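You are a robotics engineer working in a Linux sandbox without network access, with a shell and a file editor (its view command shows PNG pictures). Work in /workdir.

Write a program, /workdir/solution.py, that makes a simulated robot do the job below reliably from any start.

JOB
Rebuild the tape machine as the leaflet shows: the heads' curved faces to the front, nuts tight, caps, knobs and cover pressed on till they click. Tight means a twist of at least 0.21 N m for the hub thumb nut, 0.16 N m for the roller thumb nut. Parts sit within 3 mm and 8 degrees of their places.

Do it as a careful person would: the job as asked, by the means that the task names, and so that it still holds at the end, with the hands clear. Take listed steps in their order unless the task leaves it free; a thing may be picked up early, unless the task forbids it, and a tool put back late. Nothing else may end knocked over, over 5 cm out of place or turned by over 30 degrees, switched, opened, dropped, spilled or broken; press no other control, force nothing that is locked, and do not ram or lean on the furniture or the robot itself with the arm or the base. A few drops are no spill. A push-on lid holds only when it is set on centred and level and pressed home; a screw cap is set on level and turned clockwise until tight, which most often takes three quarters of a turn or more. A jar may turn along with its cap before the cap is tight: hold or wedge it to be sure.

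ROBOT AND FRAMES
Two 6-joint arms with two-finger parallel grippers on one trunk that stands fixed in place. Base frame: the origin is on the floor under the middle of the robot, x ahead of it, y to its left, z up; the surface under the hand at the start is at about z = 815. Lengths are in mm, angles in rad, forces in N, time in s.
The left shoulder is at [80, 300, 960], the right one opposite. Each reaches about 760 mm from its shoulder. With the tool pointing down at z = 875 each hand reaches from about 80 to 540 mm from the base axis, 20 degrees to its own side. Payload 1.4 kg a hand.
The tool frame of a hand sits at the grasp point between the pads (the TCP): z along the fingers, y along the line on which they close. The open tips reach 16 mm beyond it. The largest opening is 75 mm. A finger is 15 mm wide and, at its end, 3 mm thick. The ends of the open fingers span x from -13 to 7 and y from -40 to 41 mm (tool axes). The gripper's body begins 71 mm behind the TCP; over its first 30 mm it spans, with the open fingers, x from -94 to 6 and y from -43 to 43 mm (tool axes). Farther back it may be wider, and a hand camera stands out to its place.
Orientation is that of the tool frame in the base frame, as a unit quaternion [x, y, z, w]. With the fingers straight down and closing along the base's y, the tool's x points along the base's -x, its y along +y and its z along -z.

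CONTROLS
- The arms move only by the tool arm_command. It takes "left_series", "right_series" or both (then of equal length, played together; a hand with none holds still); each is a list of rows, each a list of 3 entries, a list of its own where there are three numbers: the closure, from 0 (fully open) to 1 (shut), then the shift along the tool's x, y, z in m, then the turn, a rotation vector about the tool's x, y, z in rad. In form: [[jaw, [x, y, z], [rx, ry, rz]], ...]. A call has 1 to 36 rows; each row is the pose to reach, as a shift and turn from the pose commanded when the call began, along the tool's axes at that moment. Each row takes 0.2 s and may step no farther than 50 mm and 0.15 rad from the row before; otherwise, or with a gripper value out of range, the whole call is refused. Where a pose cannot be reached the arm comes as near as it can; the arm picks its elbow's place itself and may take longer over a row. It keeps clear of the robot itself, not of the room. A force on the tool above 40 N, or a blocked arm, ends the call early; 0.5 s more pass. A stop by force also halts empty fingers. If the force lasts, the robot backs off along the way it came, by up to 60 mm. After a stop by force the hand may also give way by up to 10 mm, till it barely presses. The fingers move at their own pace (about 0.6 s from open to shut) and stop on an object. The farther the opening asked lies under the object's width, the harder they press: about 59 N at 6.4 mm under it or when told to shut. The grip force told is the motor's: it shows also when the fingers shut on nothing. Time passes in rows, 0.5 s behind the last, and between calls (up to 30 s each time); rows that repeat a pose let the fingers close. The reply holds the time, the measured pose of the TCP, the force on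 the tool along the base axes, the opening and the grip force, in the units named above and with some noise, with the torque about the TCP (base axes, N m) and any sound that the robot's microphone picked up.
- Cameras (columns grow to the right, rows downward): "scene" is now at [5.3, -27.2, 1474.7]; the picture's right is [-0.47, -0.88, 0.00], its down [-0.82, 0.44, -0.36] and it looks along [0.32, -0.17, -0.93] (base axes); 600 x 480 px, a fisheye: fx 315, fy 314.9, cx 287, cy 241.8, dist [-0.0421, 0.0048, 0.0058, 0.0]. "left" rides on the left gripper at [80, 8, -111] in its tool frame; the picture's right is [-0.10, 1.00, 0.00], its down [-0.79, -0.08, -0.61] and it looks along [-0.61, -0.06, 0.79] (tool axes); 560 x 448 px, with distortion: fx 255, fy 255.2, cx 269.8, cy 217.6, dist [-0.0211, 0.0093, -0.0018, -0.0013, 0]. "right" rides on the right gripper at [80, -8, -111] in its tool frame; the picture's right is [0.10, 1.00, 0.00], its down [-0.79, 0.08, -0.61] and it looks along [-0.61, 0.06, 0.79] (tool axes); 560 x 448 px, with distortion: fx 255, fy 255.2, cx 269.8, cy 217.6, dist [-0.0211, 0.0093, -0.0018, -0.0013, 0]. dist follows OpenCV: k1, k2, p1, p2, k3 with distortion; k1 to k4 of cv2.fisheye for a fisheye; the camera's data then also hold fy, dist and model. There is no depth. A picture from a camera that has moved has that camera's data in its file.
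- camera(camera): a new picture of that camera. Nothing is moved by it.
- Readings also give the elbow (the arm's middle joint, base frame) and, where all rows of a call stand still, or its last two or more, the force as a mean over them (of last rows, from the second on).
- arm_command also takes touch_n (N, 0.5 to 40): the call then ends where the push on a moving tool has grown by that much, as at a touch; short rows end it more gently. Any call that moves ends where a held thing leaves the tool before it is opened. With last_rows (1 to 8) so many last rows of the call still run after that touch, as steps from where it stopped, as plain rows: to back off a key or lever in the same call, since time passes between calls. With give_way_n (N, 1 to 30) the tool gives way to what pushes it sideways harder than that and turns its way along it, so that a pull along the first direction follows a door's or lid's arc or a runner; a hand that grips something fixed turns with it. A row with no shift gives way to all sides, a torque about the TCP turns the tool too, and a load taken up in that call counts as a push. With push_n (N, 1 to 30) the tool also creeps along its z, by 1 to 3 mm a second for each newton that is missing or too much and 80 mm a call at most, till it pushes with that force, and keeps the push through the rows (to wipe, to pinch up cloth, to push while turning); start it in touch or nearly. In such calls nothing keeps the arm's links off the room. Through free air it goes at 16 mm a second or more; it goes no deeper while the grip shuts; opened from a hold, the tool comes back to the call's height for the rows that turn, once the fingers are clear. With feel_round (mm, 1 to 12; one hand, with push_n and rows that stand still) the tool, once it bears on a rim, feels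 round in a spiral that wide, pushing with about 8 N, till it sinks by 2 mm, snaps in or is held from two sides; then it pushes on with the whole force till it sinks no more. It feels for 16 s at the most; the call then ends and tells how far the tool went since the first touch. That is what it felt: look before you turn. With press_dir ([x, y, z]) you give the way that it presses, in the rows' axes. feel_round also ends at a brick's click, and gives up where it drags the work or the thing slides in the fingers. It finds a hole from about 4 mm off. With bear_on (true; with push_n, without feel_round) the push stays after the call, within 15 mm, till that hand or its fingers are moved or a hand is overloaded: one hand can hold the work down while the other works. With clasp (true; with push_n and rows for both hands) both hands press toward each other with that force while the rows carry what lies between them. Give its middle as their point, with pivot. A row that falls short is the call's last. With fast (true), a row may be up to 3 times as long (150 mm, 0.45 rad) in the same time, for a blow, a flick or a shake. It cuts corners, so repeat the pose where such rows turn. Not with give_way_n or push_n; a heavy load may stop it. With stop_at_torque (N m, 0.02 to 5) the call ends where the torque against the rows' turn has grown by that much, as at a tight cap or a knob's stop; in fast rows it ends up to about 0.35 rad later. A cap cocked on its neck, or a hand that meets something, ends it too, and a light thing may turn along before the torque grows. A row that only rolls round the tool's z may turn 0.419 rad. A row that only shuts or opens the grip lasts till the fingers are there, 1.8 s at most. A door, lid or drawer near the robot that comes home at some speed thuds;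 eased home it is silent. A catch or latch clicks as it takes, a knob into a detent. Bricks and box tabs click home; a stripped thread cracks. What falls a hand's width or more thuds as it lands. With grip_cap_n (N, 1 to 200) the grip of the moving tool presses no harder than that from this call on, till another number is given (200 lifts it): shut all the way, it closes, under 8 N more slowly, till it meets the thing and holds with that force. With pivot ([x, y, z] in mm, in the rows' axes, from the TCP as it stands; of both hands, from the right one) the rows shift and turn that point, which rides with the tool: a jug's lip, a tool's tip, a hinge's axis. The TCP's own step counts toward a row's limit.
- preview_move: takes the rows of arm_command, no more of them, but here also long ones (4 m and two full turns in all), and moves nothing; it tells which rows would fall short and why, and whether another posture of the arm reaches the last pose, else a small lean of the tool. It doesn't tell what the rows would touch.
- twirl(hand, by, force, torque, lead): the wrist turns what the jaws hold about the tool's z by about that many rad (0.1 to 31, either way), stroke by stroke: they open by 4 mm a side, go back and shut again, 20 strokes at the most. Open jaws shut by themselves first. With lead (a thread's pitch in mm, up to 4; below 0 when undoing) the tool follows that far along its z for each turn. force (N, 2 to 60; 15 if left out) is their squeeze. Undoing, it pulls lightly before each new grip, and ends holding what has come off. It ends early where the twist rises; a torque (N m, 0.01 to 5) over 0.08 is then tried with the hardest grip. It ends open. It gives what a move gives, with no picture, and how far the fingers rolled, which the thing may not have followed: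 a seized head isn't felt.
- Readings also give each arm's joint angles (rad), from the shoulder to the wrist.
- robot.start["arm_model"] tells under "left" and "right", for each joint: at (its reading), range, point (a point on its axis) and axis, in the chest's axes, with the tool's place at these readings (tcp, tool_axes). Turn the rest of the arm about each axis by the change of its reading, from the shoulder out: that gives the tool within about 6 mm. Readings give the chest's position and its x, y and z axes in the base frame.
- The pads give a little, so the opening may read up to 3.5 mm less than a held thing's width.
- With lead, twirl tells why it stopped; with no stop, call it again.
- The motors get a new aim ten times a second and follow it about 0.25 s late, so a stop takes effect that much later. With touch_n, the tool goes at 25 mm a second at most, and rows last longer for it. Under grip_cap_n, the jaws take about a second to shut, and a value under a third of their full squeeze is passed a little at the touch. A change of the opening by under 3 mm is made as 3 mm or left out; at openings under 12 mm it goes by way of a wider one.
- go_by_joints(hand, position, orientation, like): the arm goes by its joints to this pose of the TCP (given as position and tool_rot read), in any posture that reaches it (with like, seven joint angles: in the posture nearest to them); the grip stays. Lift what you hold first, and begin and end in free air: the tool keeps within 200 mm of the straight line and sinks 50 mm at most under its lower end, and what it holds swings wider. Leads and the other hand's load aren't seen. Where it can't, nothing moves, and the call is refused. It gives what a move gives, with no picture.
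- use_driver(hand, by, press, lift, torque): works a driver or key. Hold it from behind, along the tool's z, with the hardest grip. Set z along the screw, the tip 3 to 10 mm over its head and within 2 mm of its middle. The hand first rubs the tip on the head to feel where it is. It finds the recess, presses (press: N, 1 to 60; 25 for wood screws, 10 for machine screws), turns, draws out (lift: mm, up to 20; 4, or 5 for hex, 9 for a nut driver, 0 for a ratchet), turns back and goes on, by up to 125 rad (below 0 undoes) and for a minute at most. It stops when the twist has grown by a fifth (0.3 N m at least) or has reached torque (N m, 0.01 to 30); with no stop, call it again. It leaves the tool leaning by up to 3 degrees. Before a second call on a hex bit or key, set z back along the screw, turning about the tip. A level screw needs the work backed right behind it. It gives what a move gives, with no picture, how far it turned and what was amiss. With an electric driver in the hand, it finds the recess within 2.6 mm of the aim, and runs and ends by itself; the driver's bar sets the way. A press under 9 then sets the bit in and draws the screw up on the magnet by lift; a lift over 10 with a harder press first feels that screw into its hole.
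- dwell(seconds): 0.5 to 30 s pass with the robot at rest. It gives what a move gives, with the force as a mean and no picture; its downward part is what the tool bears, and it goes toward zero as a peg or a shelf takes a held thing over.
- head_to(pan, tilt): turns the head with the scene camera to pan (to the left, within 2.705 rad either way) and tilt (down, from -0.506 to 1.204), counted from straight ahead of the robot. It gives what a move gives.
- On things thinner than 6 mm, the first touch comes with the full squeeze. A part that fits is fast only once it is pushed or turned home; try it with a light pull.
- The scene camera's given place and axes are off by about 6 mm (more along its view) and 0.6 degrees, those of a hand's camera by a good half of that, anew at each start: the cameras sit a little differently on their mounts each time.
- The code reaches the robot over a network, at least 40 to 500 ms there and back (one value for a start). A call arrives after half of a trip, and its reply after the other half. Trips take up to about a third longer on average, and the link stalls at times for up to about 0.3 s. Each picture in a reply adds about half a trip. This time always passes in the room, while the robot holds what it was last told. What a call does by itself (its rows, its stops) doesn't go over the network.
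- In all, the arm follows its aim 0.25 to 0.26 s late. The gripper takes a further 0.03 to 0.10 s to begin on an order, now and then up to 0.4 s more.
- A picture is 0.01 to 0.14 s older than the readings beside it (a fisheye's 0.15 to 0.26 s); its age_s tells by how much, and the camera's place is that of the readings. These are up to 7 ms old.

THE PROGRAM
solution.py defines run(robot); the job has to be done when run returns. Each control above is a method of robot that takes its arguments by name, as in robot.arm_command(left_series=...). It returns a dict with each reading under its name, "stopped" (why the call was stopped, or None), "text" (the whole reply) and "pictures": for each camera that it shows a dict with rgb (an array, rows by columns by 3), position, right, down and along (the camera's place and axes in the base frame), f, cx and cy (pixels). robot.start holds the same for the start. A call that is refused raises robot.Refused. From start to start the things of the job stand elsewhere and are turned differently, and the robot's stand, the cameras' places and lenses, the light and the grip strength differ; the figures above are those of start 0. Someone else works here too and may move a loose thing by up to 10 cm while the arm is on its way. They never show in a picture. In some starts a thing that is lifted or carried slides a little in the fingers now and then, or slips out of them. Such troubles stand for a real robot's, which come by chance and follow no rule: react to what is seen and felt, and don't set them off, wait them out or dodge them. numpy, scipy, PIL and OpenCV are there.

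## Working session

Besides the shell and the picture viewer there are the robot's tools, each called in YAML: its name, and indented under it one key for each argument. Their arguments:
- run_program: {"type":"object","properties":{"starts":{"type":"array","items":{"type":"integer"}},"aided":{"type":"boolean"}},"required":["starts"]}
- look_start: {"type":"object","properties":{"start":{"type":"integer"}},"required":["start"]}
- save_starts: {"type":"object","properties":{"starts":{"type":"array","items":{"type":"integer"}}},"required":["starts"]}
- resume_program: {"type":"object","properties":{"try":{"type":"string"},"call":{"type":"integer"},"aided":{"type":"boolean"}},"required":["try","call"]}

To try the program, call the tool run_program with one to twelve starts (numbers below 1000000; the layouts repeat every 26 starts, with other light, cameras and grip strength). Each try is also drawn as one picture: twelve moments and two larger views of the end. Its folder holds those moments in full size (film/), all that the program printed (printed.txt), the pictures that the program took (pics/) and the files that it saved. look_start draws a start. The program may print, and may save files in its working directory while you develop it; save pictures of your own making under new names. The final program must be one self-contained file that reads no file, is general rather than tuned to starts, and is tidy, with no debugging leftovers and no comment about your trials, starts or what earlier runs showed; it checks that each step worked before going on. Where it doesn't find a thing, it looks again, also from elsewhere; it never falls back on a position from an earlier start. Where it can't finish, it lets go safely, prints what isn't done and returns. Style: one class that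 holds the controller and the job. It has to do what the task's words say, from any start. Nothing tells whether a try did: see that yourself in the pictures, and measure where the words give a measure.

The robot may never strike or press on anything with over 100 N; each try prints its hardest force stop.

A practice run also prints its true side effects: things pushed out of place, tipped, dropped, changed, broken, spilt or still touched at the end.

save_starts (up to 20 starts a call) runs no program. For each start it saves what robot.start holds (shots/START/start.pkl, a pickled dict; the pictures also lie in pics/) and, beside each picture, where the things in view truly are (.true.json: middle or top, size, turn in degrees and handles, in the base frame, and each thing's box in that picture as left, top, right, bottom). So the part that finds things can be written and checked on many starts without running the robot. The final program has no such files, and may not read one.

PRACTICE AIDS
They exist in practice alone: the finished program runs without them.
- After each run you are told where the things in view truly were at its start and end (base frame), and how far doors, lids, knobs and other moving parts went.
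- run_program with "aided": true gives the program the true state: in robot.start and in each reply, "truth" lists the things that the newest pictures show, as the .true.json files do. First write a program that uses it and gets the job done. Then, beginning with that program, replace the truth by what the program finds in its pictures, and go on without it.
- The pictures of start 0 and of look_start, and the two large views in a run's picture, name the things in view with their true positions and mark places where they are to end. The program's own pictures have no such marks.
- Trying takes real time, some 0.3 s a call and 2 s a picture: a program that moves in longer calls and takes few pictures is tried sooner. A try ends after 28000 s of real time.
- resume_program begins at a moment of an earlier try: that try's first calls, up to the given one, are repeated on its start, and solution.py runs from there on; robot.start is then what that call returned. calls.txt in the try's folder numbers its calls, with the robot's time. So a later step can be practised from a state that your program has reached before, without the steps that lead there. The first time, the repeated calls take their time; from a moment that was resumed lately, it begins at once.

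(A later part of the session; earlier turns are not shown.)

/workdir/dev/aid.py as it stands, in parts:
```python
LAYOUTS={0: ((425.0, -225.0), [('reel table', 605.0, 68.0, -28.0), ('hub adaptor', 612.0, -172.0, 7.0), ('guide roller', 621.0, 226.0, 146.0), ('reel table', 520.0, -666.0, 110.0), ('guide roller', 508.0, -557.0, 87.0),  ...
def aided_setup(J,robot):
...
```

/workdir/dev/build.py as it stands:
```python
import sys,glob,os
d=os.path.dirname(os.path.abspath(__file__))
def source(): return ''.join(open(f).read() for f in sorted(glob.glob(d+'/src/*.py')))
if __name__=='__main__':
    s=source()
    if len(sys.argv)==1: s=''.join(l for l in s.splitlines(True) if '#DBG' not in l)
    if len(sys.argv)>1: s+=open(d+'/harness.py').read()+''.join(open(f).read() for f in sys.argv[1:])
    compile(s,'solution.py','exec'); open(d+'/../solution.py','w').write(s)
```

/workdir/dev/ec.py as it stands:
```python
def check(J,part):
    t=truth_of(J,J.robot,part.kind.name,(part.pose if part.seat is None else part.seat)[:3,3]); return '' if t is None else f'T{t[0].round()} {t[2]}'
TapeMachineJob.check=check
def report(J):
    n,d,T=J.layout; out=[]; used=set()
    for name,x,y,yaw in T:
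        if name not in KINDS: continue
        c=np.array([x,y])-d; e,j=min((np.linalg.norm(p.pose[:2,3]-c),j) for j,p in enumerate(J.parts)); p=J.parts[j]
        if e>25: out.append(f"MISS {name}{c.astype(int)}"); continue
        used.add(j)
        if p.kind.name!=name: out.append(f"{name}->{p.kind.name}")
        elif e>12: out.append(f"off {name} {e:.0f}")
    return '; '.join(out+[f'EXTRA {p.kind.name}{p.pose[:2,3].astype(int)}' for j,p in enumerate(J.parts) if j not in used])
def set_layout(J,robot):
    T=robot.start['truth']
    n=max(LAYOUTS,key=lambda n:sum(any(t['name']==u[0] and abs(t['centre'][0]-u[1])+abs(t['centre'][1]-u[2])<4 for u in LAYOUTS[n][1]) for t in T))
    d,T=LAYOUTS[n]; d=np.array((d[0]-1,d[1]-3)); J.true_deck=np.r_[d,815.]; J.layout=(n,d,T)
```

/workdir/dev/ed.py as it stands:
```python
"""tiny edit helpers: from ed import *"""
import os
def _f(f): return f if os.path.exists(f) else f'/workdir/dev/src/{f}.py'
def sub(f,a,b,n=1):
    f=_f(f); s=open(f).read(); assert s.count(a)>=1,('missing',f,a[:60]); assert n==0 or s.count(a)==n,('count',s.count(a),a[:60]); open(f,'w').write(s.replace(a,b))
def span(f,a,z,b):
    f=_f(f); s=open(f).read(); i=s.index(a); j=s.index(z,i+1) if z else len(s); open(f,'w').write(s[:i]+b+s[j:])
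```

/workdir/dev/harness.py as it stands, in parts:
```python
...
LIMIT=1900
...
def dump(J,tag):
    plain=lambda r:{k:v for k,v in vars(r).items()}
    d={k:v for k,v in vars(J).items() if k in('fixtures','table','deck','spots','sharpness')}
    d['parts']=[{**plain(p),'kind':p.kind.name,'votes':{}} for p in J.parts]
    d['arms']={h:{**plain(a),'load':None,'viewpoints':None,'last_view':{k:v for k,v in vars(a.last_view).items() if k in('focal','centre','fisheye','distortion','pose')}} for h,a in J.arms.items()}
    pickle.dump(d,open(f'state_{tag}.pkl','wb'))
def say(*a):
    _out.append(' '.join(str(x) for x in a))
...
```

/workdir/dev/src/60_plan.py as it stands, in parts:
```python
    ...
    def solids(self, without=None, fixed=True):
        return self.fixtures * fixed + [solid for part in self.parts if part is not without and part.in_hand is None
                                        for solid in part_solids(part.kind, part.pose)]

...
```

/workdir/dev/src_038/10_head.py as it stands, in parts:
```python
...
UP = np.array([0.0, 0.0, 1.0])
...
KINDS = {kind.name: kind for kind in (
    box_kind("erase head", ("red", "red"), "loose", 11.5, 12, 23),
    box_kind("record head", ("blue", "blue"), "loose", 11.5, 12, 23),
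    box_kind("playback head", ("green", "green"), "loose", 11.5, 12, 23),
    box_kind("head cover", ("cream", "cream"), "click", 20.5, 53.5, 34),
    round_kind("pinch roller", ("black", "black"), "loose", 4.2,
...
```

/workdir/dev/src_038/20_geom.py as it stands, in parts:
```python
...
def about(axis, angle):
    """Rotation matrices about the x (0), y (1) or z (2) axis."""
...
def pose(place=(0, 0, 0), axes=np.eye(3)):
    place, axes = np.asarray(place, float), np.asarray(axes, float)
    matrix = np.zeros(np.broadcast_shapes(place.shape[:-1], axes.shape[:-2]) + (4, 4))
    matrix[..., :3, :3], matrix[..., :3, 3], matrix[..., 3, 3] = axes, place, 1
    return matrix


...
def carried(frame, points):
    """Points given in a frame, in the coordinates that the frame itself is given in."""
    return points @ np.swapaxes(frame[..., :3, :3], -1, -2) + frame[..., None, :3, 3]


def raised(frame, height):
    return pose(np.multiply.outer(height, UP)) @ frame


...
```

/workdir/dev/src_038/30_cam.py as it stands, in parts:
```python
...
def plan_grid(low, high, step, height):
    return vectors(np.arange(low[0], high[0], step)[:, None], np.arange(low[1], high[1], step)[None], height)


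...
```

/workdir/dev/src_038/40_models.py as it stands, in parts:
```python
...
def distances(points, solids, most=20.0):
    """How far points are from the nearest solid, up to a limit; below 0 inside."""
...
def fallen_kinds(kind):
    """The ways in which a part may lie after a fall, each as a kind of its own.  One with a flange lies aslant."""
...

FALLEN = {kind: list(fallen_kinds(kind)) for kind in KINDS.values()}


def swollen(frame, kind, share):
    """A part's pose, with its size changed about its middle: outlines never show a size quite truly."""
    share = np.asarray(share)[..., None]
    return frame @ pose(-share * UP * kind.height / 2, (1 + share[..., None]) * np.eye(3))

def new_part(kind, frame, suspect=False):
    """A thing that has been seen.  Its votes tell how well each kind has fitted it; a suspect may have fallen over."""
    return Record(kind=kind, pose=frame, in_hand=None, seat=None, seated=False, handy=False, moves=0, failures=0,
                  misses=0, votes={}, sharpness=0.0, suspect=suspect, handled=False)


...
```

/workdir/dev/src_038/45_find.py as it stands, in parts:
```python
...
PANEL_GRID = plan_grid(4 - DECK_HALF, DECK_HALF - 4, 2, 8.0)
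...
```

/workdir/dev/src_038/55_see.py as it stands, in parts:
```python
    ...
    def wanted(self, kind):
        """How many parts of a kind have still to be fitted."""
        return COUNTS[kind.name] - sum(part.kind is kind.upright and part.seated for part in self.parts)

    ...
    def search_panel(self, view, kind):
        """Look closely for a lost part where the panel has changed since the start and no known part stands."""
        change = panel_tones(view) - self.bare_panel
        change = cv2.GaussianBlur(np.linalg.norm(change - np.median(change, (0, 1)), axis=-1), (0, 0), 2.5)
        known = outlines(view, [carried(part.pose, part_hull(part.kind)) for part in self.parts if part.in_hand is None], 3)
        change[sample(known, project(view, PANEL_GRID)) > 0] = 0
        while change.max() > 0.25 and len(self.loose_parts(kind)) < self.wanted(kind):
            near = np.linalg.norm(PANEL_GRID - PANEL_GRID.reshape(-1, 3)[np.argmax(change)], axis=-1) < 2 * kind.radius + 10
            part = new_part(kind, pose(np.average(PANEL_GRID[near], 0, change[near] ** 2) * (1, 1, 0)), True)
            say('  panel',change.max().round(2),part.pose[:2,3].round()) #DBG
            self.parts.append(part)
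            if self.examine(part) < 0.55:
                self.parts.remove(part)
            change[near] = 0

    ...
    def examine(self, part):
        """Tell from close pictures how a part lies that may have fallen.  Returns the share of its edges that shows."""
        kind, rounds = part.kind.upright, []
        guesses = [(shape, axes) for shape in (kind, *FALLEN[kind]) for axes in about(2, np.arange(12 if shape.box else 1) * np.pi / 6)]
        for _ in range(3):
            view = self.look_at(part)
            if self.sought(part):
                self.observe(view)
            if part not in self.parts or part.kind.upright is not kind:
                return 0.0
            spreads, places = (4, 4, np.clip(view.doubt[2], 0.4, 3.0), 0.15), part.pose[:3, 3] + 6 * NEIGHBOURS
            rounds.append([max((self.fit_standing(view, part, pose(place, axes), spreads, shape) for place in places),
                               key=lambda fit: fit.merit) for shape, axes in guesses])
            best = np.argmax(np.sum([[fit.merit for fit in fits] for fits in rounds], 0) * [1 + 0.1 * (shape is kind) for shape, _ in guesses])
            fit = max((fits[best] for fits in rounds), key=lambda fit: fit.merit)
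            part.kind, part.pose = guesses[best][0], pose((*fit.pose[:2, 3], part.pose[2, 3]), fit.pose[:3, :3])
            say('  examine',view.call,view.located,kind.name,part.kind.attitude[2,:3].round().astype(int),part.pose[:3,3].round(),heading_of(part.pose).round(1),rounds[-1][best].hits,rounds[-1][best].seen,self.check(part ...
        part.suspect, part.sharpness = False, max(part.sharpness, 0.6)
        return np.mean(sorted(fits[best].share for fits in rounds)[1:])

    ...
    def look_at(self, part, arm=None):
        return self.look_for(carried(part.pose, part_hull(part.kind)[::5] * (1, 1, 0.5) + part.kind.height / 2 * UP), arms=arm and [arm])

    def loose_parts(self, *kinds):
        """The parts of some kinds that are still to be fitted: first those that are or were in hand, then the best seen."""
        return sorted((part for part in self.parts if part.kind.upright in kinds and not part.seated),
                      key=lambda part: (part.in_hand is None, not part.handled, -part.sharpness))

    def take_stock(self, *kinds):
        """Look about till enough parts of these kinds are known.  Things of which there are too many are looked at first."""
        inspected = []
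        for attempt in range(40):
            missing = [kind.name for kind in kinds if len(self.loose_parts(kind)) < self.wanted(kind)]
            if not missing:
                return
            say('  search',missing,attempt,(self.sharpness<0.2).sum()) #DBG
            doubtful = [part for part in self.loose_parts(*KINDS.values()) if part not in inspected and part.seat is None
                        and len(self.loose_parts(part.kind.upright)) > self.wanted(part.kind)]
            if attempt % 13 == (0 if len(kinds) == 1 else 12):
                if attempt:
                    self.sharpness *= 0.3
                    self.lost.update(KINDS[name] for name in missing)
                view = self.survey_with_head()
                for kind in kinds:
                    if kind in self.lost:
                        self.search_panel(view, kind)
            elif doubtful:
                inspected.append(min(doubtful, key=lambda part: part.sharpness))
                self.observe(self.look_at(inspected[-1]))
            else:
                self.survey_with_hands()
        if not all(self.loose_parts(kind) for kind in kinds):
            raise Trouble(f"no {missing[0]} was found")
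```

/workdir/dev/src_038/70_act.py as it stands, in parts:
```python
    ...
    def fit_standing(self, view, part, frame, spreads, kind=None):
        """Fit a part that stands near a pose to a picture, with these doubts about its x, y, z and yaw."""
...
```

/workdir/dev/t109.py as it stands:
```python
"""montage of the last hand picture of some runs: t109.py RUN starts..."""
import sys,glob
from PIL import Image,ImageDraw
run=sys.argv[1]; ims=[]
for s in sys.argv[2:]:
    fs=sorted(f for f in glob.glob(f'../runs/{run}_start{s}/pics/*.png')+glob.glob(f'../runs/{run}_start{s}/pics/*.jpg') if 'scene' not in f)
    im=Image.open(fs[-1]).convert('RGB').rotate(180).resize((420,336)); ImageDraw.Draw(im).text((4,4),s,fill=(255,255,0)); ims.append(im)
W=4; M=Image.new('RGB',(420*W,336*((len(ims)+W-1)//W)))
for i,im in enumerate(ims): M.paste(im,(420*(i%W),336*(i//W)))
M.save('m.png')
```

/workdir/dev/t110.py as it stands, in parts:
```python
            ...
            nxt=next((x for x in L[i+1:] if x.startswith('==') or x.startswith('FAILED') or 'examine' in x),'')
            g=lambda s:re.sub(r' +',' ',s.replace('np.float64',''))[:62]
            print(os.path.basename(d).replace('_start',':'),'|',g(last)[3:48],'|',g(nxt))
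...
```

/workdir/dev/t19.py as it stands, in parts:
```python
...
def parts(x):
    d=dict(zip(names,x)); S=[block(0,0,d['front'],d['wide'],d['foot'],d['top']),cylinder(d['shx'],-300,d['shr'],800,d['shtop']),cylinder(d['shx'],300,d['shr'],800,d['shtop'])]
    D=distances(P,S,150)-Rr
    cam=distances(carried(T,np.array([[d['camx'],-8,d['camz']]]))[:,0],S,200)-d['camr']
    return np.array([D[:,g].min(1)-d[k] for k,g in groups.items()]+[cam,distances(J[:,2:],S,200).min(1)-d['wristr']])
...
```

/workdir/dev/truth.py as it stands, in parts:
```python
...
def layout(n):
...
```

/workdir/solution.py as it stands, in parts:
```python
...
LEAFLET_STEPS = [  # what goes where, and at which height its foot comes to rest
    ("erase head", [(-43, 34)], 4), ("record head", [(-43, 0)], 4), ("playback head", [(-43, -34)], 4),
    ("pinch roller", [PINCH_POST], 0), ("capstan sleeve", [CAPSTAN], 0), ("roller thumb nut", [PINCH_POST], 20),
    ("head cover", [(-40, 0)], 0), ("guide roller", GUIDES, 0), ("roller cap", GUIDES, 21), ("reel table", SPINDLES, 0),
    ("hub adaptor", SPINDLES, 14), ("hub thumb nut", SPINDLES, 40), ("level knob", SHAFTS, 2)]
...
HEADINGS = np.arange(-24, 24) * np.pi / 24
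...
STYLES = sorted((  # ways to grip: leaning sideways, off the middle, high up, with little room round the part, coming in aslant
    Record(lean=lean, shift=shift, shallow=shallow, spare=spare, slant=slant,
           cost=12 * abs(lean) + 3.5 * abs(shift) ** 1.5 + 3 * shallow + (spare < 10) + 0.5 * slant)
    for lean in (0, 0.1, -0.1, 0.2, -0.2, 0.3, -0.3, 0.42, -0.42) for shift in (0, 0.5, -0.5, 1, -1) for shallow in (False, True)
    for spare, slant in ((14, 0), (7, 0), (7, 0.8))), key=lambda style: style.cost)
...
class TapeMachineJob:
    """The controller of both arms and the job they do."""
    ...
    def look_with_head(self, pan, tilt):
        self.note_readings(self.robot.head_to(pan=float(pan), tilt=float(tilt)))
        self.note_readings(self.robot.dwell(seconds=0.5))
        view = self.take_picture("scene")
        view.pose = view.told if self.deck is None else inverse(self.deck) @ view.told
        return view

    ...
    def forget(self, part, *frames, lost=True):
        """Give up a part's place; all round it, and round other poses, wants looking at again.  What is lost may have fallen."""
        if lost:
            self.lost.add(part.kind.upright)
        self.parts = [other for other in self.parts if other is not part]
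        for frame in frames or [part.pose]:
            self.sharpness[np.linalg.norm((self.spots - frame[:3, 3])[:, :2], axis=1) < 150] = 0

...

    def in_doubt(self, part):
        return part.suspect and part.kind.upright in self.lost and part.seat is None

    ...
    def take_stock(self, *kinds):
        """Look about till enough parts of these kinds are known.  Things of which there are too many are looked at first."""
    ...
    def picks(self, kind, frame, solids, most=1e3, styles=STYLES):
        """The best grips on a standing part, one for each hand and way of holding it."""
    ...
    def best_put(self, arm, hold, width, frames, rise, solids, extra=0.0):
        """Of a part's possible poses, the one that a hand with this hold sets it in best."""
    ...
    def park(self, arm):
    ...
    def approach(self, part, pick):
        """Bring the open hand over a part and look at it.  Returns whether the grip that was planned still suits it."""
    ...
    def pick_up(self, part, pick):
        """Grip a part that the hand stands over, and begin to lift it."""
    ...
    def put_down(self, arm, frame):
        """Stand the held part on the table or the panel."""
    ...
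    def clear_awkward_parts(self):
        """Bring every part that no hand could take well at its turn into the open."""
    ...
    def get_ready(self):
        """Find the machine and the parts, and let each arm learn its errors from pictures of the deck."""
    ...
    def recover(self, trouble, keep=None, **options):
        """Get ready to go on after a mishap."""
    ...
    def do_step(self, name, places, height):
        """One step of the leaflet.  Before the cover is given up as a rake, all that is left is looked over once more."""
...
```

```bash
cd /workdir/dev; export OMP_NUM_THREADS=1; cat > /tmp/e.py <<'E'
from ed import *
sub('40_models','FALLEN = {kind: list(fallen_kinds(kind)) for kind in KINDS.values()}\n','''FALLEN = {kind: list(fallen_kinds(kind)) for kind in KINDS.values()}


def attitudes(kind):
    """Each way in which a part may stand or lie, with each of some headings."""
    return [(shape, axes) for shape in (kind, *FALLEN[kind]) for axes in about(2, np.arange(12 if shape.box else 1) * np.pi / 6)]
''')
sub('55_see','''        kind, rounds = part.kind.upright, []
        guesses = [(shape, axes) for shape in (kind, *FALLEN[kind]) for axes in about(2, np.arange(12 if shape.box else 1) * np.pi / 6)]
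''','''        kind, guesses, rounds = part.kind.upright, attitudes(part.kind.upright), []
''')
sub('55_see','''            part = new_part(kind, pose(np.average(PANEL_GRID[near], 0, change[near] ** 2) * (1, 1, 0)), True)
            self.parts.append(part)
            if self.examine(part) < 0.55:
                self.parts.remove(part)
            change[near] = 0
''','''            self.confirm(new_part(kind, pose(np.average(PANEL_GRID[near], 0, change[near] ** 2) * (1, 1, 0)), True))
            change[near] = 0

    def search_tops(self, kind):
        """Look closely whether a lost part has come to rest on top of one that is fitted."""
        fitted = [part for part in self.parts if part.seated]
        for base in fitted:
            top, half = raised(base.pose, base.kind.height), np.array(base.kind.box or [base.kind.radius] * 2)
            covered = distances(top[None, :3, 3] + 3 * UP, self.solids(without=base, fixed=False))[0] < 0
            if covered or half.min() < 11 or len(self.loose_parts(kind)) >= self.wanted(kind):
                continue
            part = new_part(kind, top, True)
            view, places = self.look_at(part), carried(top, plan_grid(3 - half, half, 9, 0.0).reshape(-1, 3))
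            fit = max((self.fit_standing(view, part, pose(place, axes), (4, 4, 1, 0.15), shape)
                       for shape, axes in attitudes(kind) for place in places), key=lambda fit: fit.merit)
            say('  top of',base.kind.name,view.call,view.located,fit.pose[:3,3].round(),fit.hits,fit.seen,round(fit.merit,2)) #DBG
            if fit.share > 0.6:
                self.confirm(new_part(kind, pose((*fit.pose[:2, 3], top[2, 3])), True))

    def confirm(self, part):
        """Take up a part that may have fallen to a place, if close pictures show it there."""
        self.parts.append(part)
        if self.examine(part) < 0.55:
            self.parts.remove(part)
''')
sub('55_see','''                    if kind in self.lost:
                        self.search_panel(view, kind)
''','''                    if kind in self.lost:
                        self.search_panel(view, kind)
                    if kind in self.lost and attempt:
                        self.search_tops(kind)
''')
sub('55_see','''        fitted = [part for part in self.parts if part.seated]
        for base in fitted:
''','''        for base in [part for part in self.parts if part.seated]:
''')
E
PYTHONPATH=.:$PYTHONPATH python3 /tmp/e.py; grep -n "^def distances" -A14 src/40_models.py | cut -c1-170; grep -n "^def merit" -A5 src/45_find.py | cut -c1-200; grep -n "^def part_solids" -A7 src/40_models.py | cut -c1-200
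```

```text
13:def distances(points, solids, most=20.0):
14-    """How far points are from the nearest solid, up to a limit; below 0 inside."""
15-    x, y, z = points.reshape(-1, 3).T.copy()
16-    nearest = np.full(len(x), float(most))
17-    for cx, cy, yaw, deep, wide, radius, foot, top in solids:
18-        reach = np.hypot(deep, wide) + radius + most
19-        near = np.flatnonzero((z < top + most) & (np.abs(x - cx) < reach) & (np.abs(y - cy) < reach))
20-        if len(near):
21-            dx, dy = x[near] - cx, y[near] - cy
22-            along = np.abs(dx * np.cos(yaw) + dy * np.sin(yaw)) - deep
23-            across = np.abs(dy * np.cos(yaw) - dx * np.sin(yaw)) - wide
24-            gap = corner_distance(corner_distance(along, across) - radius, np.maximum(foot - z[near], z[near] - top))
25-            nearest[near] = np.minimum(nearest[near], gap)
26-    return nearest.reshape(points.shape[:-1])
27-
88:def merit(view, kind, fit):
89-    """How well a fit shows a part."""
90-    return fit.hits * fit.share * (0.3 + face_contrast(view, kind, fit.pose))
91-
92-
93-def lines_of_sight(view):
58:def part_solids(kind, frame):
59-    x, y, z = frame[:3, 3]
60-    if kind.box:
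61-        return [block(x, y, *kind.box, z, z + kind.height, heading_of(frame))]
62-    return [cylinder(x, y, kind.radius, z, z + kind.height)]
63-
64-
65-def part_hull(kind):Traceback (most recent call last):
  File "/tmp/e.py", line 13, in <module>
    sub('55_see','''            part = new_part(kind, pose(np.average(PANEL_GRID[near], 0, change[near] ** 2) * (1, 1, 0)), True)
    ~~~^^^^^^^^^^^^^^^^^^^^^^^^^^^^^^^^^^^^^^^^^^^^^^^^^^^^^^^^^^^^^^^^^^^^^^^^^^^^^^^^^^^^^^^^^^^^^^^^^^^^^^^^^^^^^^^^^^^^^^^^^^
                self.parts.append(part)
                ^^^^^^^^^^^^^^^^^^^^^^^
    ...<26 lines>...
                self.parts.remove(part)
                ^^^^^^^^^^^^^^^^^^^^^^^
    ''')
    ^^^^
  File "/workdir/dev/ed.py", line 5, in sub
    f=_f(f); s=open(f).read(); assert s.count(a)>=1,('missing',f,a[:60]); assert n==0 or s.count(a)==n,('count',s.count(a),a[:60]); open(f,'w').write(s.replace(a,b))
                                      ^^^^^^^^^^^^^
AssertionError: ('missing', '/workdir/dev/src/55_see.py', '            part = new_part(kind, pose(np.average(PANEL_GRID')
```

```bash
cd /workdir/dev; export OMP_NUM_THREADS=1; cat > /tmp/e.py <<'E'
from ed import *
span('55_see','            part = new_part(kind, pose(np.average(PANEL_GRID[near]','    def in_doubt','''            self.confirm(new_part(kind, pose(np.average(PANEL_GRID[near], 0, change[near] ** 2) * (1, 1, 0)), True))
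            change[near] = 0

    def search_tops(self, kind):
        """Look closely whether a lost part has come to rest on top of one that is fitted."""
        for base in [part for part in self.parts if part.seated]:
            top, half = raised(base.pose, base.kind.height), np.array(base.kind.box or [base.kind.radius] * 2)
            covered = distances(top[None, :3, 3] + 3 * UP, self.solids(without=base, fixed=False))[0] < 0
            if covered or half.min() < 11 or len(self.loose_parts(kind)) >= self.wanted(kind):
                continue
            part = new_part(kind, top, True)
            view, places = self.look_at(part), carried(top, plan_grid(3 - half, half, 9, 0.0).reshape(-1, 3))
            fit = max((self.fit_standing(view, part, pose(place, axes), (4, 4, 1, 0.15), shape)
                       for shape, axes in attitudes(kind) for place in places), key=lambda fit: fit.merit)
            say('  top of',base.kind.name,view.call,view.located,fit.pose[:3,3].round(),fit.hits,fit.seen,round(fit.merit,2)) #DBG
            if fit.share > 0.6:
                self.confirm(new_part(kind, pose((*fit.pose[:2, 3], top[2, 3])), True))

    def confirm(self, part):
        """Take a part that may have fallen to a place into the list, if close pictures show it there."""
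        self.parts.append(part)
        share = self.examine(part)
        say('  panel',part.kind.name,part.pose[:3,3].round(),round(share,2)) #DBG
        if share < 0.55:
            self.parts.remove(part)

''')
sub('55_see','''                    if kind in self.lost:
                        self.search_panel(view, kind)
''','''                    if kind in self.lost:
                        self.search_panel(view, kind)
                    if kind in self.lost and attempt:
                        self.search_tops(kind)
''')
E
PYTHONPATH=.:$PYTHONPATH python3 /tmp/e.py && cat > e12.py <<'E'
def full_job(robot):
    global print,LIMIT
    real=print; print=lambda *a:None; LIMIT=2600
    J=J0; J.clear_awkward_parts(); dump(J,'ready'); say('READY',robot.t,J.layout[0],report(J)); bad=[]
    for name,places,height in LEAFLET_STEPS:
        if any(places==b or name=='head cover' and abs(b[0][0]+43)<1 for b in bad): continue
        try: J.do_step(name,places,height)
        except Exception as e:
            say('FAILED',name,e if isinstance(e,Trouble) else traceback.format_exc()); real('FAILED',name,str(e)[:60]); bad.append(places)
            with suppress(Exception): J.recover(None)
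    for a in J.arms.values(): J.park(a)
    J.look_with_head(np.arctan2(*J.deck[1::-1,3]),1.0); say('END',robot.t)
def leave_on(J,name,base,off,rng):
    kind=KINDS[name]; J.take_stock(kind); base=[p for p in J.parts if p.seated and p.kind.name==base][0]
    top=pose((*off,0))@raised(base.pose,base.kind.height)
    for attempt in range(4):
        best=None
        for part in J.loose_parts(kind):
            for p in J.picks(kind,part.pose,J.solids(without=part),styles=STYLES[:1])[:12]:
                put=J.best_put(p.arm,p.hold,p.width,top@pose(axes=about(2,HEADINGS)),kind.height+10,J.solids(without=part),rng.uniform(0,1,48))
                if p.square and (best is None or put.cost+p.cost<best[0]): best=(put.cost+p.cost,part,p,put.frame)
        if best is None or best[0]==np.inf: say('  no way'); return
        _,part,pick,frame=best
        if J.approach(part,pick): break
    J.pick_up(part,pick); J.put_down(pick.arm,frame); J.forget(part); J.sharpness[:]=np.maximum(J.sharpness,0.3)
    say('#### LEFT',name,'on',base.kind.name,frame[:3,3].round(),J.robot.t,len(J.robot.log))
def experiment(robot):
    global print,LIMIT,J0
    real=print; LIMIT=2600
    J=J0=TapeMachineJob(robot); set_layout(J,robot); J.get_ready(); n=J.layout[0]
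    if n in (15,19,23,25): return full_job(robot)
    print=lambda *a:None; rng=np.random.default_rng(n); J.clear_awkward_parts(); say('READY',robot.t,n,report(J))
    steps={s[0]:s for s in LEAFLET_STEPS}
    try:
        for name in ('erase head','record head'): J.do_step(*steps[name])
        leave_on(J,'playback head',('record head','erase head')[n%2],rng.uniform(-3,3,2),rng); J.do_step(*steps['playback head']); say('#### OK head',robot.t)
        J.do_step(*steps['head cover']); name=('level knob','guide roller','reel table','level knob')[n%4]
        leave_on(J,name,'head cover',rng.uniform(-1,1,2)*(8,40),rng); J.do_step(*steps[name]); say('#### OK',name,robot.t)
    except Exception as e:
        say('FAILED',e if isinstance(e,Trouble) else traceback.format_exc()); real('FAILED',str(e)[:60])
    say('END',robot.t)
E
python3 build.py aid.py ec.py e12.py && python3 - <<'E'
import ast;ast.parse(open('/workdir/solution.py').read()); print('ok')
E
grep -n "def set_layout" -A6 ec.py | cut -c1-200; grep -n "def check" -A7 ec.py aid.py | cut -c1-200 | head -12
```

```text
ok
14:def set_layout(J,robot):
15-    T=robot.start['truth']
16-    n=max(LAYOUTS,key=lambda n:sum(any(t['name']==u[0] and abs(t['centre'][0]-u[1])+abs(t['centre'][1]-u[2])<4 for u in LAYOUTS[n][1]) for t in T))
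17-    d,T=LAYOUTS[n]; d=np.array((d[0]-1,d[1]-3)); J.true_deck=np.r_[d,815.]; J.layout=(n,d,T)
ec.py:1:def check(J,part):
ec.py-2-    t=truth_of(J,J.robot,part.kind.name,(part.pose if part.seat is None else part.seat)[:3,3]); return '' if t is None else f'T{t[0].round()} {t[2]}'
ec.py-3-TapeMachineJob.check=check
ec.py-4-def report(J):
ec.py-5-    n,d,T=J.layout; out=[]; used=set()
ec.py-6-    for name,x,y,yaw in T:
ec.py-7-        if name not in KINDS: continue
ec.py-8-        c=np.array([x,y])-d; e,j=min((np.linalg.norm(p.pose[:2,3]-c),j) for j,p in enumerate(J.parts)); p=J.parts[j]
```

run_program:
  starts: [301,305,309,311,182,185,186,189]
  aided: true

```text
start 301: the program ran to its end; ended at 1641 s after 547 calls; force stops 0; side effects: none; picture: runs/039_start301/film.png
truly, at the start (base frame, mm): reel table middle [597.0, 113.0, 747.0], turned -162.0 degrees; hub adaptor middle [362.0, 516.0, 753.0], turned -156.0 degrees; guide roller middle [297.0, 415.0, 750.0], turned -66.0 degrees; reel table middle [614.0, -218.0, 747.0], turned 154.0 degrees; hub adaptor middle [474.0, -475.0, 753.0], turned -14.0 degrees; guide roller middle [516.0, -273.0, 750.0], turned 100.0 degrees; erase head middle [358.0, 345.0, 751.0], turned 26.0 degrees; record head middle [294.0, 296.0, 751.0], turned -57.0 degrees; playback head middle [261.0, 152.0, 751.0], turned -169.0 degrees; pinch roller middle [280.0, -68.0, 750.0], turned -24.0 degrees; hub thumb nut middle [524.0, 299.0, 748.0], turned -116.0 degrees; roller cap middle [505.0, 364.0, 747.0], turned -62.0 degrees; level knob middle [470.0, 284.0, 750.0], turned 88.0 degrees; hub thumb nut middle [418.0, -222.0, 748.0], turned -124.0 degrees; roller cap middle [349.0, -418.0, 747.0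], turned -61.0 degrees; level knob middle [260.0, -362.0, 750.0], turned -64.0 degrees
truly, at the end (base frame, mm): reel table middle [480.0, 137.0, 822.0], turned 170.0 degrees; hub adaptor middle [480.0, 137.0, 842.0], turned 144.0 degrees; guide roller middle [380.0, 177.0, 825.0], turned -111.0 degrees; reel table middle [480.0, -93.0, 822.0], turned 176.0 degrees; hub adaptor middle [480.0, -93.0, 842.0], turned 38.0 degrees; guide roller middle [380.0, -133.0, 825.0], turned 123.0 degrees; capstan sleeve middle [397.0, -66.0, 827.0], turned 43.0 degrees; pinch roller middle [359.0, -72.0, 825.0], turned 16.0 degrees; hub thumb nut middle [480.0, 137.0, 863.0], turned -142.0 degrees; roller cap middle [380.0, 177.0, 843.0], turned -93.0 degrees; level knob middle [327.0, 147.0, 827.0], turned 57.0 degrees; hub thumb nut middle [480.0, -93.0, 863.0], turned 174.0 degrees; roller cap middle [380.0, -133.0, 843.0], turned -8.0 degrees; level knob middle [327.0, 92.0, 827.0], turned 35.0 degrees; head cover middle [385.0, 22.0, 832.0], turned -90.0 degrees; roller thumb nut middle [359.0, -72.0, 843.0], turned 152.0 degrees

start 305: the program ran to its end; ended at 1579 s after 628 calls; force stops 0; side effects: none; picture: runs/039_start305/film.png
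truly, at the start (base frame, mm): reel table middle [648.0, 383.0, 747.0], turned -49.0 degrees; hub adaptor middle [492.0, 577.0, 753.0], turned 0.0 degrees; guide roller middle [417.0, 688.0, 750.0], turned 16.0 degrees; reel table middle [655.0, 70.0, 747.0], turned 64.0 degrees; hub adaptor middle [315.0, 98.0, 753.0], turned -153.0 degrees; guide roller middle [334.0, -174.0, 750.0], turned 141.0 degrees; erase head middle [422.0, 534.0, 751.0], turned -116.0 degrees; record head middle [319.0, 529.0, 751.0], turned -75.0 degrees; playback head middle [348.0, 461.0, 751.0], turned 159.0 degrees; capstan sleeve middle [304.0, 617.0, 752.0], turned 147.0 degrees; hub thumb nut middle [570.0, 461.0, 748.0], turned -115.0 degrees; roller cap middle [583.0, 543.0, 747.0], turned -125.0 degrees; level knob middle [364.0, 581.0, 750.0], turned -71.0 degrees; hub thumb nut middle [584.0, -75.0, 748.0], turned -125.0 degrees; roller cap middle [570.0, -147.0, 747.0], turned -53.0 degrees; level knob middle [430.0, -175.0, 750.0], turned -92.0 degrees
truly, at the end (base frame, mm): reel table middle [530.0, 337.0, 822.0], turned -58.0 degrees; hub adaptor middle [530.0, 337.0, 842.0], turned -30.0 degrees; guide roller middle [430.0, 377.0, 825.0], turned -22.0 degrees; reel table middle [530.0, 107.0, 822.0], turned 82.0 degrees; hub adaptor middle [530.0, 107.0, 842.0], turned 176.0 degrees; guide roller middle [430.0, 67.0, 825.0], turned 163.0 degrees; capstan sleeve middle [447.0, 134.0, 827.0], turned 72.0 degrees; pinch roller middle [409.0, 128.0, 825.0], turned 35.0 degrees; hub thumb nut middle [530.0, 337.0, 863.0], turned 15.0 degrees; roller cap middle [430.0, 377.0, 843.0], turned -140.0 degrees; level knob middle [377.0, 347.0, 827.0], turned -100.0 degrees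; hub thumb nut middle [530.0, 107.0, 863.0], turned -137.0 degrees; roller cap middle [430.0, 67.0, 843.0], turned -25.0 degrees; level knob middle [377.0, 292.0, 827.0], turned -45.0 degrees; head cover middle [435.0, 222.0, 832.0], turned -90.0 degrees; roller thumb nut middle [409.0, 128.0, 843.0], turned -66.0 degrees
truly, parts that move: tape machine deck rewind key slides from 0 (shut) to 2 (open) mm: -0 at the start, -0 to -0 on the way, -0 at the end; tape machine deck record key slides from 0 (shut) to 2 (open) mm: -0 at the start, -0 to -0 on the way, -0 at the end

start 309: the program ran to its end; ended at 1555 s after 597 calls; force stops 0; side effects: none; picture: runs/039_start309/film.png
truly, at the start (base frame, mm): reel table middle [364.0, 139.0, 747.0], turned 111.0 degrees; hub adaptor middle [372.0, 255.0, 753.0], turned -168.0 degrees; guide roller middle [796.0, 403.0, 750.0], turned -179.0 degrees; reel table middle [711.0, 91.0, 747.0], turned 130.0 degrees; hub adaptor middle [385.0, -363.0, 753.0], turned -63.0 degrees; guide roller middle [549.0, -385.0, 750.0], turned -14.0 degrees; erase head middle [359.0, 395.0, 751.0], turned -86.0 degrees; record head middle [374.0, 346.0, 751.0], turned -106.0 degrees; playback head middle [466.0, 358.0, 751.0], turned -71.0 degrees; capstan sleeve middle [441.0, 280.0, 752.0], turned -172.0 degrees; pinch roller middle [709.0, -417.0, 750.0], turned 149.0 degrees; hub thumb nut middle [545.0, 390.0, 748.0], turned -63.0 degrees; roller cap middle [609.0, 349.0, 747.0], turned -154.0 degrees; level knob middle [422.0, 469.0, 750.0], turned -15.0 degrees; hub thumb nut middle [634.0, -197.0, 748.0], turned -118.0 degrees; roller cap middle [510.0, -307.0, 747.0], turned 19.0 degrees
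truly, at the end (base frame, mm): reel table middle [580.0, -43.0, 822.0], turned 118.0 degrees; hub adaptor middle [581.0, 187.0, 842.0], turned -176.0 degrees; guide roller middle [480.0, 227.0, 825.0], turned 163.0 degrees; reel table middle [581.0, 187.0, 822.0], turned 106.0 degrees; hub adaptor middle [580.0, -43.0, 842.0], turned -25.0 degrees; guide roller middle [480.0, -83.0, 825.0], turned 15.0 degrees; capstan sleeve middle [497.0, -16.0, 827.0], turned -179.0 degrees; pinch roller middle [459.0, -22.0, 825.0], turned 171.0 degrees; hub thumb nut middle [580.0, 187.0, 863.0], turned -101.0 degrees; roller cap middle [480.0, 227.0, 843.0], turned -170.0 degrees; level knob middle [427.0, 197.0, 827.0], turned -52.0 degrees; hub thumb nut middle [580.0, -43.0, 863.0], turned -127.0 degrees; roller cap middle [480.0, -83.0, 843.0], turned 40.0 degrees; level knob middle [427.0, 142.0, 827.0], turned -38.0 degrees; head cover middle [485.0, 72.0, 832.0], turned -90.0 degrees; roller thumb nut middle [459.0, -22.0, 843.0], turned 40.0 degrees

start 311: the program ran to its end; ended at 1533 s after 552 calls; force stops 0; side effects: none; picture: runs/039_start311/film.png
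truly, at the start (base frame, mm): reel table middle [528.0, 603.0, 747.0], turned 18.0 degrees; hub adaptor middle [548.0, 348.0, 753.0], turned 19.0 degrees; guide roller middle [427.0, 414.0, 750.0], turned -126.0 degrees; reel table middle [544.0, -129.0, 747.0], turned -85.0 degrees; hub adaptor middle [601.0, -337.0, 753.0], turned 65.0 degrees; guide roller middle [380.0, -370.0, 750.0], turned -46.0 degrees; erase head middle [356.0, 489.0, 751.0], turned -57.0 degrees; record head middle [245.0, 438.0, 751.0], turned 150.0 degrees; playback head middle [415.0, 338.0, 751.0], turned -76.0 degrees; capstan sleeve middle [193.0, 264.0, 752.0], turned 79.0 degrees; pinch roller middle [233.0, 137.0, 750.0], turned -156.0 degrees; hub thumb nut middle [366.0, 375.0, 748.0], turned -107.0 degrees; roller cap middle [487.0, 485.0, 747.0], turned -92.0 degrees; level knob middle [425.0, 551.0, 750.0], turned -76.0 degrees; hub thumb nut middle [410.0, -179.0, 748.0], turned -105.0 degrees; roller cap middle [490.0, -263.0, 747.0], turned -49.0 degrees
truly, at the end (base frame, mm): reel table middle [430.0, 237.0, 822.0], turned -26.0 degrees; hub adaptor middle [430.0, 237.0, 842.0], turned -22.0 degrees; guide roller middle [329.0, 277.0, 825.0], turned -149.0 degrees; reel table middle [430.0, 7.0, 822.0], turned -56.0 degrees; hub adaptor middle [430.0, 7.0, 842.0], turned 108.0 degrees; guide roller middle [330.0, -32.0, 825.0], turned 5.0 degrees; capstan sleeve middle [347.0, 34.0, 827.0], turned 38.0 degrees; pinch roller middle [309.0, 28.0, 825.0], turned 1.0 degrees; hub thumb nut middle [430.0, 237.0, 863.0], turned -155.0 degrees; roller cap middle [330.0, 277.0, 843.0], turned -123.0 degrees; level knob middle [277.0, 247.0, 827.0], turned -116.0 degrees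; hub thumb nut middle [430.0, 7.0, 863.0], turned -90.0 degrees; roller cap middle [330.0, -33.0, 843.0], turned -13.0 degrees; level knob middle [277.0, 192.0, 827.0], turned -83.0 degrees; head cover middle [335.0, 122.0, 832.0], turned 90.0 degrees; roller thumb nut middle [309.0, 28.0, 843.0], turned 70.0 degrees

start 182: the program ran to its end; ended at 1467 s after 459 calls; force stops 0; side effects: none; picture: runs/039_start182/film.png
truly, at the start (base frame, mm): reel table middle [605.0, 68.0, 747.0], turned -28.0 degrees; hub adaptor middle [612.0, -172.0, 753.0], turned 7.0 degrees; guide roller middle [621.0, 226.0, 750.0], turned 146.0 degrees; reel table middle [520.0, -666.0, 747.0], turned 110.0 degrees; guide roller middle [508.0, -557.0, 750.0], turned 87.0 degrees; erase head middle [471.0, 115.0, 751.0], turned -110.0 degrees; record head middle [407.0, 95.0, 751.0], turned -17.0 degrees; playback head middle [255.0, -28.0, 751.0], turned 125.0 degrees; capstan sleeve middle [319.0, 255.0, 752.0], turned 105.0 degrees; hub thumb nut middle [418.0, 0.0, 748.0], turned -101.0 degrees; roller cap middle [520.0, 131.0, 747.0], turned -78.0 degrees; level knob middle [468.0, 68.0, 750.0], turned -52.0 degrees; hub thumb nut middle [460.0, -453.0, 748.0], turned -87.0 degrees; roller cap middle [409.0, -516.0, 747.0], turned -104.0 degrees; level knob middle [307.0, -665.0, 750.0], turned -102.0 degrees; head cover middle [284.0, -527.0, 757.0], turned -61.0 degrees
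truly, at the end (base frame, mm): reel table middle [605.0, 68.0, 747.0], turned -28.0 degrees; hub adaptor middle [612.0, -172.0, 753.0], turned 7.0 degrees; guide roller middle [621.0, 226.0, 750.0], turned 146.0 degrees; hub adaptor middle [385.0, -592.0, 753.0], turned -11.0 degrees; erase head middle [383.0, -194.0, 831.0], turned -89.0 degrees; capstan sleeve middle [319.0, 255.0, 752.0], turned 105.0 degrees; pinch roller middle [590.0, -508.0, 750.0], turned 29.0 degrees; hub thumb nut middle [418.0, 0.0, 748.0], turned -101.0 degrees; level knob middle [327.0, -103.0, 827.0], turned -73.0 degrees; level knob middle [383.0, -220.0, 859.0], turned -45.0 degrees; head cover middle [385.0, -228.0, 832.0], turned 90.0 degrees; roller thumb nut middle [259.0, -423.0, 748.0], turned -116.0 degrees; leaflet middle [777.0, -340.0, 873.0], turned -92.0 degrees; tape machine deck rewind key middle [299.0, -273.0, 785.0], slid to -0.0 (shut 0.0, open 2.0); tape machine deck stop key middle [299.0, -305.0, 785.0], slid to -0.0 (shut 0.0, open 2.0); tape machine deck play key middle [299.0, -337.0, 785.0], slid to -0.0 (shut 0.0, open 2.0)
truly, parts that move: tape machine deck rewind key slides from 0 (shut) to 2 (open) mm: -0 at the start, -0 to -0 on the way, -0 at the end; tape machine deck record key slides from 0 (shut) to 2 (open) mm: -0 at the start, -0 to -0 on the way, -0 at the end; tape machine deck stop key slides from 0 (shut) to 2 (open) mm: -0 at the start, -0 to -0 on the way, -0 at the end; tape machine deck play key slides from 0 (shut) to 2 (open) mm: -0 at the start, -0 to -0 on the way, -0 at the end
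FAILED the level knob could not be fitted

start 185: the program ran to its end; ended at 786 s after 285 calls; force stops 0; side effects: none; picture: runs/039_start185/film.png
truly, at the start (base frame, mm): reel table middle [501.0, 514.0, 747.0], turned 3.0 degrees; hub adaptor middle [662.0, 263.0, 753.0], turned 119.0 degrees; guide roller middle [618.0, 490.0, 750.0], turned -142.0 degrees; reel table middle [703.0, -210.0, 747.0], turned -161.0 degrees; hub adaptor middle [455.0, -236.0, 753.0], turned -22.0 degrees; guide roller middle [381.0, -121.0, 750.0], turned 100.0 degrees; erase head middle [358.0, 209.0, 751.0], turned -57.0 degrees; record head middle [378.0, 150.0, 751.0], turned 162.0 degrees; playback head middle [420.0, 251.0, 751.0], turned -92.0 degrees; capstan sleeve middle [553.0, 390.0, 752.0], turned -72.0 degrees; pinch roller middle [378.0, -17.0, 750.0], turned 10.0 degrees; hub thumb nut middle [497.0, 326.0, 748.0], turned -59.0 degrees; level knob middle [457.0, 391.0, 750.0], turned -93.0 degrees; hub thumb nut middle [629.0, -269.0, 748.0], turned -65.0 degrees; roller cap middle [619.0, -451.0, 747.0], turned -90.0 degrees; level knob middle [563.0, -277.0, 750.0], turned -76.0 degrees
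truly, at the end (base frame, mm): hub adaptor middle [662.0, 263.0, 753.0], turned 119.0 degrees; reel table middle [703.0, -210.0, 747.0], turned -161.0 degrees; hub adaptor middle [455.0, -236.0, 753.0], turned -22.0 degrees; guide roller middle [381.0, -121.0, 750.0], turned 100.0 degrees; pinch roller middle [378.0, -17.0, 750.0], turned 10.0 degrees; hub thumb nut middle [497.0, 326.0, 748.0], turned -59.0 degrees; roller cap middle [553.0, 303.0, 747.0], turned 7.0 degrees; level knob middle [427.0, 147.0, 827.0], turned -124.0 degrees; hub thumb nut middle [629.0, -269.0, 748.0], turned -65.0 degrees; roller cap middle [619.0, -451.0, 747.0], turned -90.0 degrees; level knob middle [427.0, 92.0, 827.0], turned -60.0 degrees; head cover middle [485.0, 22.0, 832.0], turned -90.0 degrees; roller thumb nut middle [493.0, -326.0, 748.0], turned -82.0 degrees; tape machine deck rewind key middle [399.0, -23.0, 785.0], slid to -0.0 (shut 0.0, open 2.0); tape machine deck stop key middle [399.0, -55.0, 785.0], slid to -0.0 (shut 0.0, open 2.0); tape machine deck play key middle [399.0, -87.0, 785.0], slid to -0.0 (shut 0.0, open 2.0)
truly, parts that move: tape machine deck record key slides from 0 (shut) to 2 (open) mm: -0 at the start, -0 to -0 on the way, -0 at the end; tape machine deck play key slides from 0 (shut) to 2 (open) mm: -0 at the start, -0 to -0 on the way, -0 at the end; tape machine deck rewind key slides from 0 (shut) to 2 (open) mm: -0 at the start, -0 to -0 on the way, -0 at the end; tape machine deck stop key slides from 0 (shut) to 2 (open) mm: -0 at the start, -0 to -0 on the way, -0 at the end

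start 186: the program ran to its end; ended at 1087 s after 367 calls; force stops 0; side effects: none; picture: runs/039_start186/film.png
truly, at the start (base frame, mm): reel table middle [722.0, 329.0, 747.0], turned -82.0 degrees; hub adaptor middle [618.0, 500.0, 753.0], turned 119.0 degrees; guide roller middle [314.0, 125.0, 750.0], turned -7.0 degrees; reel table middle [583.0, -178.0, 747.0], turned -176.0 degrees; hub adaptor middle [509.0, -289.0, 753.0], turned 66.0 degrees; guide roller middle [300.0, -32.0, 750.0], turned 100.0 degrees; erase head middle [435.0, 377.0, 751.0], turned -74.0 degrees; record head middle [309.0, 350.0, 751.0], turned -115.0 degrees; playback head middle [413.0, 324.0, 751.0], turned -112.0 degrees; capstan sleeve middle [597.0, 340.0, 752.0], turned 1.0 degrees; pinch roller middle [638.0, -286.0, 750.0], turned -150.0 degrees; hub thumb nut middle [535.0, 347.0, 748.0], turned 39.0 degrees; roller cap middle [355.0, 400.0, 747.0], turned -22.0 degrees; level knob middle [375.0, 444.0, 750.0], turned -69.0 degrees; hub thumb nut middle [385.0, -145.0, 748.0], turned -121.0 degrees; roller cap middle [390.0, -347.0, 747.0], turned 151.0 degrees
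truly, at the end (base frame, mm): reel table middle [722.0, 329.0, 747.0], turned -82.0 degrees; hub adaptor middle [618.0, 500.0, 753.0], turned 119.0 degrees; guide roller middle [314.0, 125.0, 750.0], turned -7.0 degrees; reel table middle [583.0, -178.0, 747.0], turned -176.0 degrees; hub adaptor middle [509.0, -289.0, 753.0], turned 66.0 degrees; guide roller middle [300.0, -32.0, 750.0], turned 100.0 degrees; capstan sleeve middle [597.0, 340.0, 752.0], turned 1.0 degrees; pinch roller middle [638.0, -286.0, 750.0], turned -150.0 degrees; hub thumb nut middle [535.0, 347.0, 748.0], turned 39.0 degrees; roller cap middle [355.0, 400.0, 747.0], turned -22.0 degrees; level knob middle [377.0, 197.0, 827.0], turned -114.0 degrees; hub thumb nut middle [385.0, -145.0, 748.0], turned -121.0 degrees; roller cap middle [390.0, -347.0, 747.0], turned 151.0 degrees; level knob middle [377.0, 142.0, 827.0], turned -13.0 degrees; head cover middle [435.0, 72.0, 832.0], turned -90.0 degrees; roller thumb nut middle [416.0, -268.0, 748.0], turned -90.0 degrees
truly, parts that move: tape machine deck rewind key slides from 0 (shut) to 2 (open) mm: -0 at the start, -0 to -0 on the way, -0 at the end; tape machine deck record key slides from 0 (shut) to 2 (open) mm: -0 at the start, -0 to -0 on the way, -0 at the end

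start 189: the program ran to its end; ended at 1224 s after 412 calls; force stops 0; side effects: none; picture: runs/039_start189/film.png
truly, at the start (base frame, mm): reel table middle [413.0, 434.0, 747.0], turned -91.0 degrees; hub adaptor middle [345.0, 336.0, 753.0], turned 177.0 degrees; guide roller middle [532.0, 297.0, 750.0], turned -1.0 degrees; reel table middle [668.0, -305.0, 747.0], turned -50.0 degrees; hub adaptor middle [672.0, -218.0, 753.0], turned 98.0 degrees; guide roller middle [326.0, -65.0, 750.0], turned 95.0 degrees; erase head middle [435.0, 286.0, 751.0], turned -165.0 degrees; record head middle [378.0, 274.0, 751.0], turned -56.0 degrees; playback head middle [302.0, 107.0, 751.0], turned -120.0 degrees; capstan sleeve middle [554.0, 449.0, 752.0], turned -89.0 degrees; pinch roller middle [476.0, -543.0, 750.0], turned -11.0 degrees; hub thumb nut middle [568.0, 246.0, 748.0], turned -162.0 degrees; roller cap middle [615.0, 352.0, 747.0], turned -83.0 degrees; level knob middle [503.0, 250.0, 750.0], turned -67.0 degrees; hub thumb nut middle [419.0, -255.0, 748.0], turned -68.0 degrees; roller cap middle [343.0, -489.0, 747.0], turned -128.0 degrees
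truly, at the end (base frame, mm): reel table middle [413.0, 434.0, 747.0], turned -91.0 degrees; hub adaptor middle [345.0, 336.0, 753.0], turned 177.0 degrees; guide roller middle [532.0, 297.0, 750.0], turned -1.0 degrees; reel table middle [668.0, -305.0, 747.0], turned -50.0 degrees; hub adaptor middle [672.0, -218.0, 753.0], turned 98.0 degrees; guide roller middle [326.0, -65.0, 750.0], turned 95.0 degrees; erase head middle [433.0, 6.0, 831.0], turned -90.0 degrees; pinch roller middle [476.0, -543.0, 750.0], turned -11.0 degrees; hub thumb nut middle [568.0, 246.0, 748.0], turned -162.0 degrees; level knob middle [377.0, 97.0, 827.0], turned -106.0 degrees; hub thumb nut middle [419.0, -255.0, 748.0], turned -68.0 degrees; roller cap middle [343.0, -489.0, 747.0], turned -128.0 degrees; level knob middle [377.0, 42.0, 827.0], turned -57.0 degrees; head cover middle [435.0, -28.0, 832.0], turned -90.0 degrees; roller thumb nut middle [530.0, -359.0, 748.0], turned -12.0 degrees; tape machine deck rewind key middle [349.0, -73.0, 785.0], slid to -0.0 (shut 0.0, open 2.0)
truly, parts that move: tape machine deck rewind key slides from 0 (shut) to 2 (open) mm: -0 at the start, -0 to -0 on the way, -0 at the end; tape machine deck stop key slides from 0 (shut) to 2 (open) mm: -0 at the start, -0 to -0 on the way, -0 at the end; tape machine deck record key slides from 0 (shut) to 2 (open) mm: -0 at the start, -0 to -0 on the way, -0 at the end; tape machine deck play key slides from 0 (shut) to 2 (open) mm: -0 at the start, -0 to -0 on the way, -0 at the end
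```

```bash
cd /workdir/dev; f(){ sed "s/np.float64//g;s/array//g;s/[()]//g;s/  */ /g;s/guide roller/GR/g" | cut -c1-115; }; echo "-- 301"; grep -E "TROUBLE|top of|  panel" ../runs/039_start301/out.txt | f | head -8; for s in 185 186 189; do echo "-- $s"; grep -E "^####|TROUBLE|top of|  panel|FAILED" ../runs/039_start$s/out.txt | f | head -12; done; echo "-- 182"; awk '/LEFT level/{f=1} f' ../runs/039_start182/out.txt | grep -E "^####|^==|TROUBLE|top of|  panel|FAILED|measure|changed" | f | head -22
```

```text
-- 301
 TROUBLE 898.6 stopped in row 6 left hand: the held thing left the tool; the commanded pose is now the measured one
 panel reel table [ 94. -183. 0.] 0.47
 panel reel table [-52. -87. 0.] 0.46
-- 185
 TROUBLE 239.6 the record head does not sit well in the fingers
#### OK head 441.5
#### LEFT level knob on head cover [-40. -19. 33.] 545.8 190
 top of head cover 243 True [-40. -17. 33.] 83 85 48.63
 panel level knob [-40. -17. 33.] 0.99
#### OK level knob 786.0
-- 186
#### LEFT playback head on record head [-40. 0. 28.] 184.3 72
 panel playback head [-28. -16. 0.] 0.47
 panel playback head [-30. -4. 0.] 0.48
 top of erase head 142 True [-52. 30. 27.] 60 115 18.78
 top of record head 144 True [-49. -2. 28.] 99 127 23.11
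 panel playback head [-47. -11. 28.] 0.65
 panel playback head [-102. -64. 0.] 0.93
#### OK head 731.8
#### LEFT level knob on head cover [-40. -13. 33.] 849.0 275
 top of head cover 325 True [-37. -15. 33.] 78 80 45.63
 panel level knob [-37. -15. 33.] 0.98
#### OK level knob 1086.9
-- 189
#### LEFT playback head on erase head [-42. 36. 28.] 203.7 79
 panel playback head [-31. 37. 0.] 0.43
 panel playback head [-13. 37. 0.] 0.34
 panel playback head [-46. -37. 0.] 0.61
 panel playback head [-21. 28. 0.] 0.28
 panel playback head [-46. -26. 0.] 0.48
 panel playback head [-22. 39. 0.] 0.33
 top of erase head 230 True [-41. 39. 28.] 92 109 46.59
 panel playback head [-42. 40. 28.] 0.84
#### OK head 844.7
#### LEFT level knob on head cover [-37. 38. 35.] 957.2 307
 panel level knob [-40. -84. 0.] 0.36
-- 182
#### LEFT level knob on head cover [-42. 9. 33.] 369.9 146
== level knob [-1 0 0] 464.4 183 [ 131. -125.] True None
== push level knob 472.2 185 [ 131. -125.] []
== push level knob 472.2 185 [ 131. -125.] []
== aside hub adaptor 472.2 185 [156. -37.] 'right', 2.2, 2.8, [ -40., -360., -75.]
 measure 187 False [0.3 0.6 1. ] [-3.3 2.1 -4.1] 197 233
 measure 189 True [0. 0.1 0.1] [0. 0. 0.] 0 0
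 measure 192 False [1.3 1.5 1.2] [0. 0. 0.] 0 0
== push level knob 517.5 198 [ 131. -125.] []
== push level knob 517.5 198 [ 131. -125.] []
== push level knob 517.5 198 [ 131. -125.] []
== push level knob 517.5 198 [ 131. -125.] []
== push level knob 517.5 198 [ 131. -125.] []
 TROUBLE 524.7 no hand could take hold of the level knob
== level knob [-1 0 0] 526.3 202 [ 131. -125.] True None
== push level knob 532.7 204 [ 131. -125.] []
== push level knob 532.7 204 [ 131. -125.] []
== push level knob 532.7 204 [ 131. -125.] []
== push level knob 532.7 204 [ 131. -125.] []
== push level knob 532.7 204 [ 131. -125.] []
== push level knob 532.7 204 [ 131. -125.] []
== push level knob 532.7 204 [ 131. -125.] []
```

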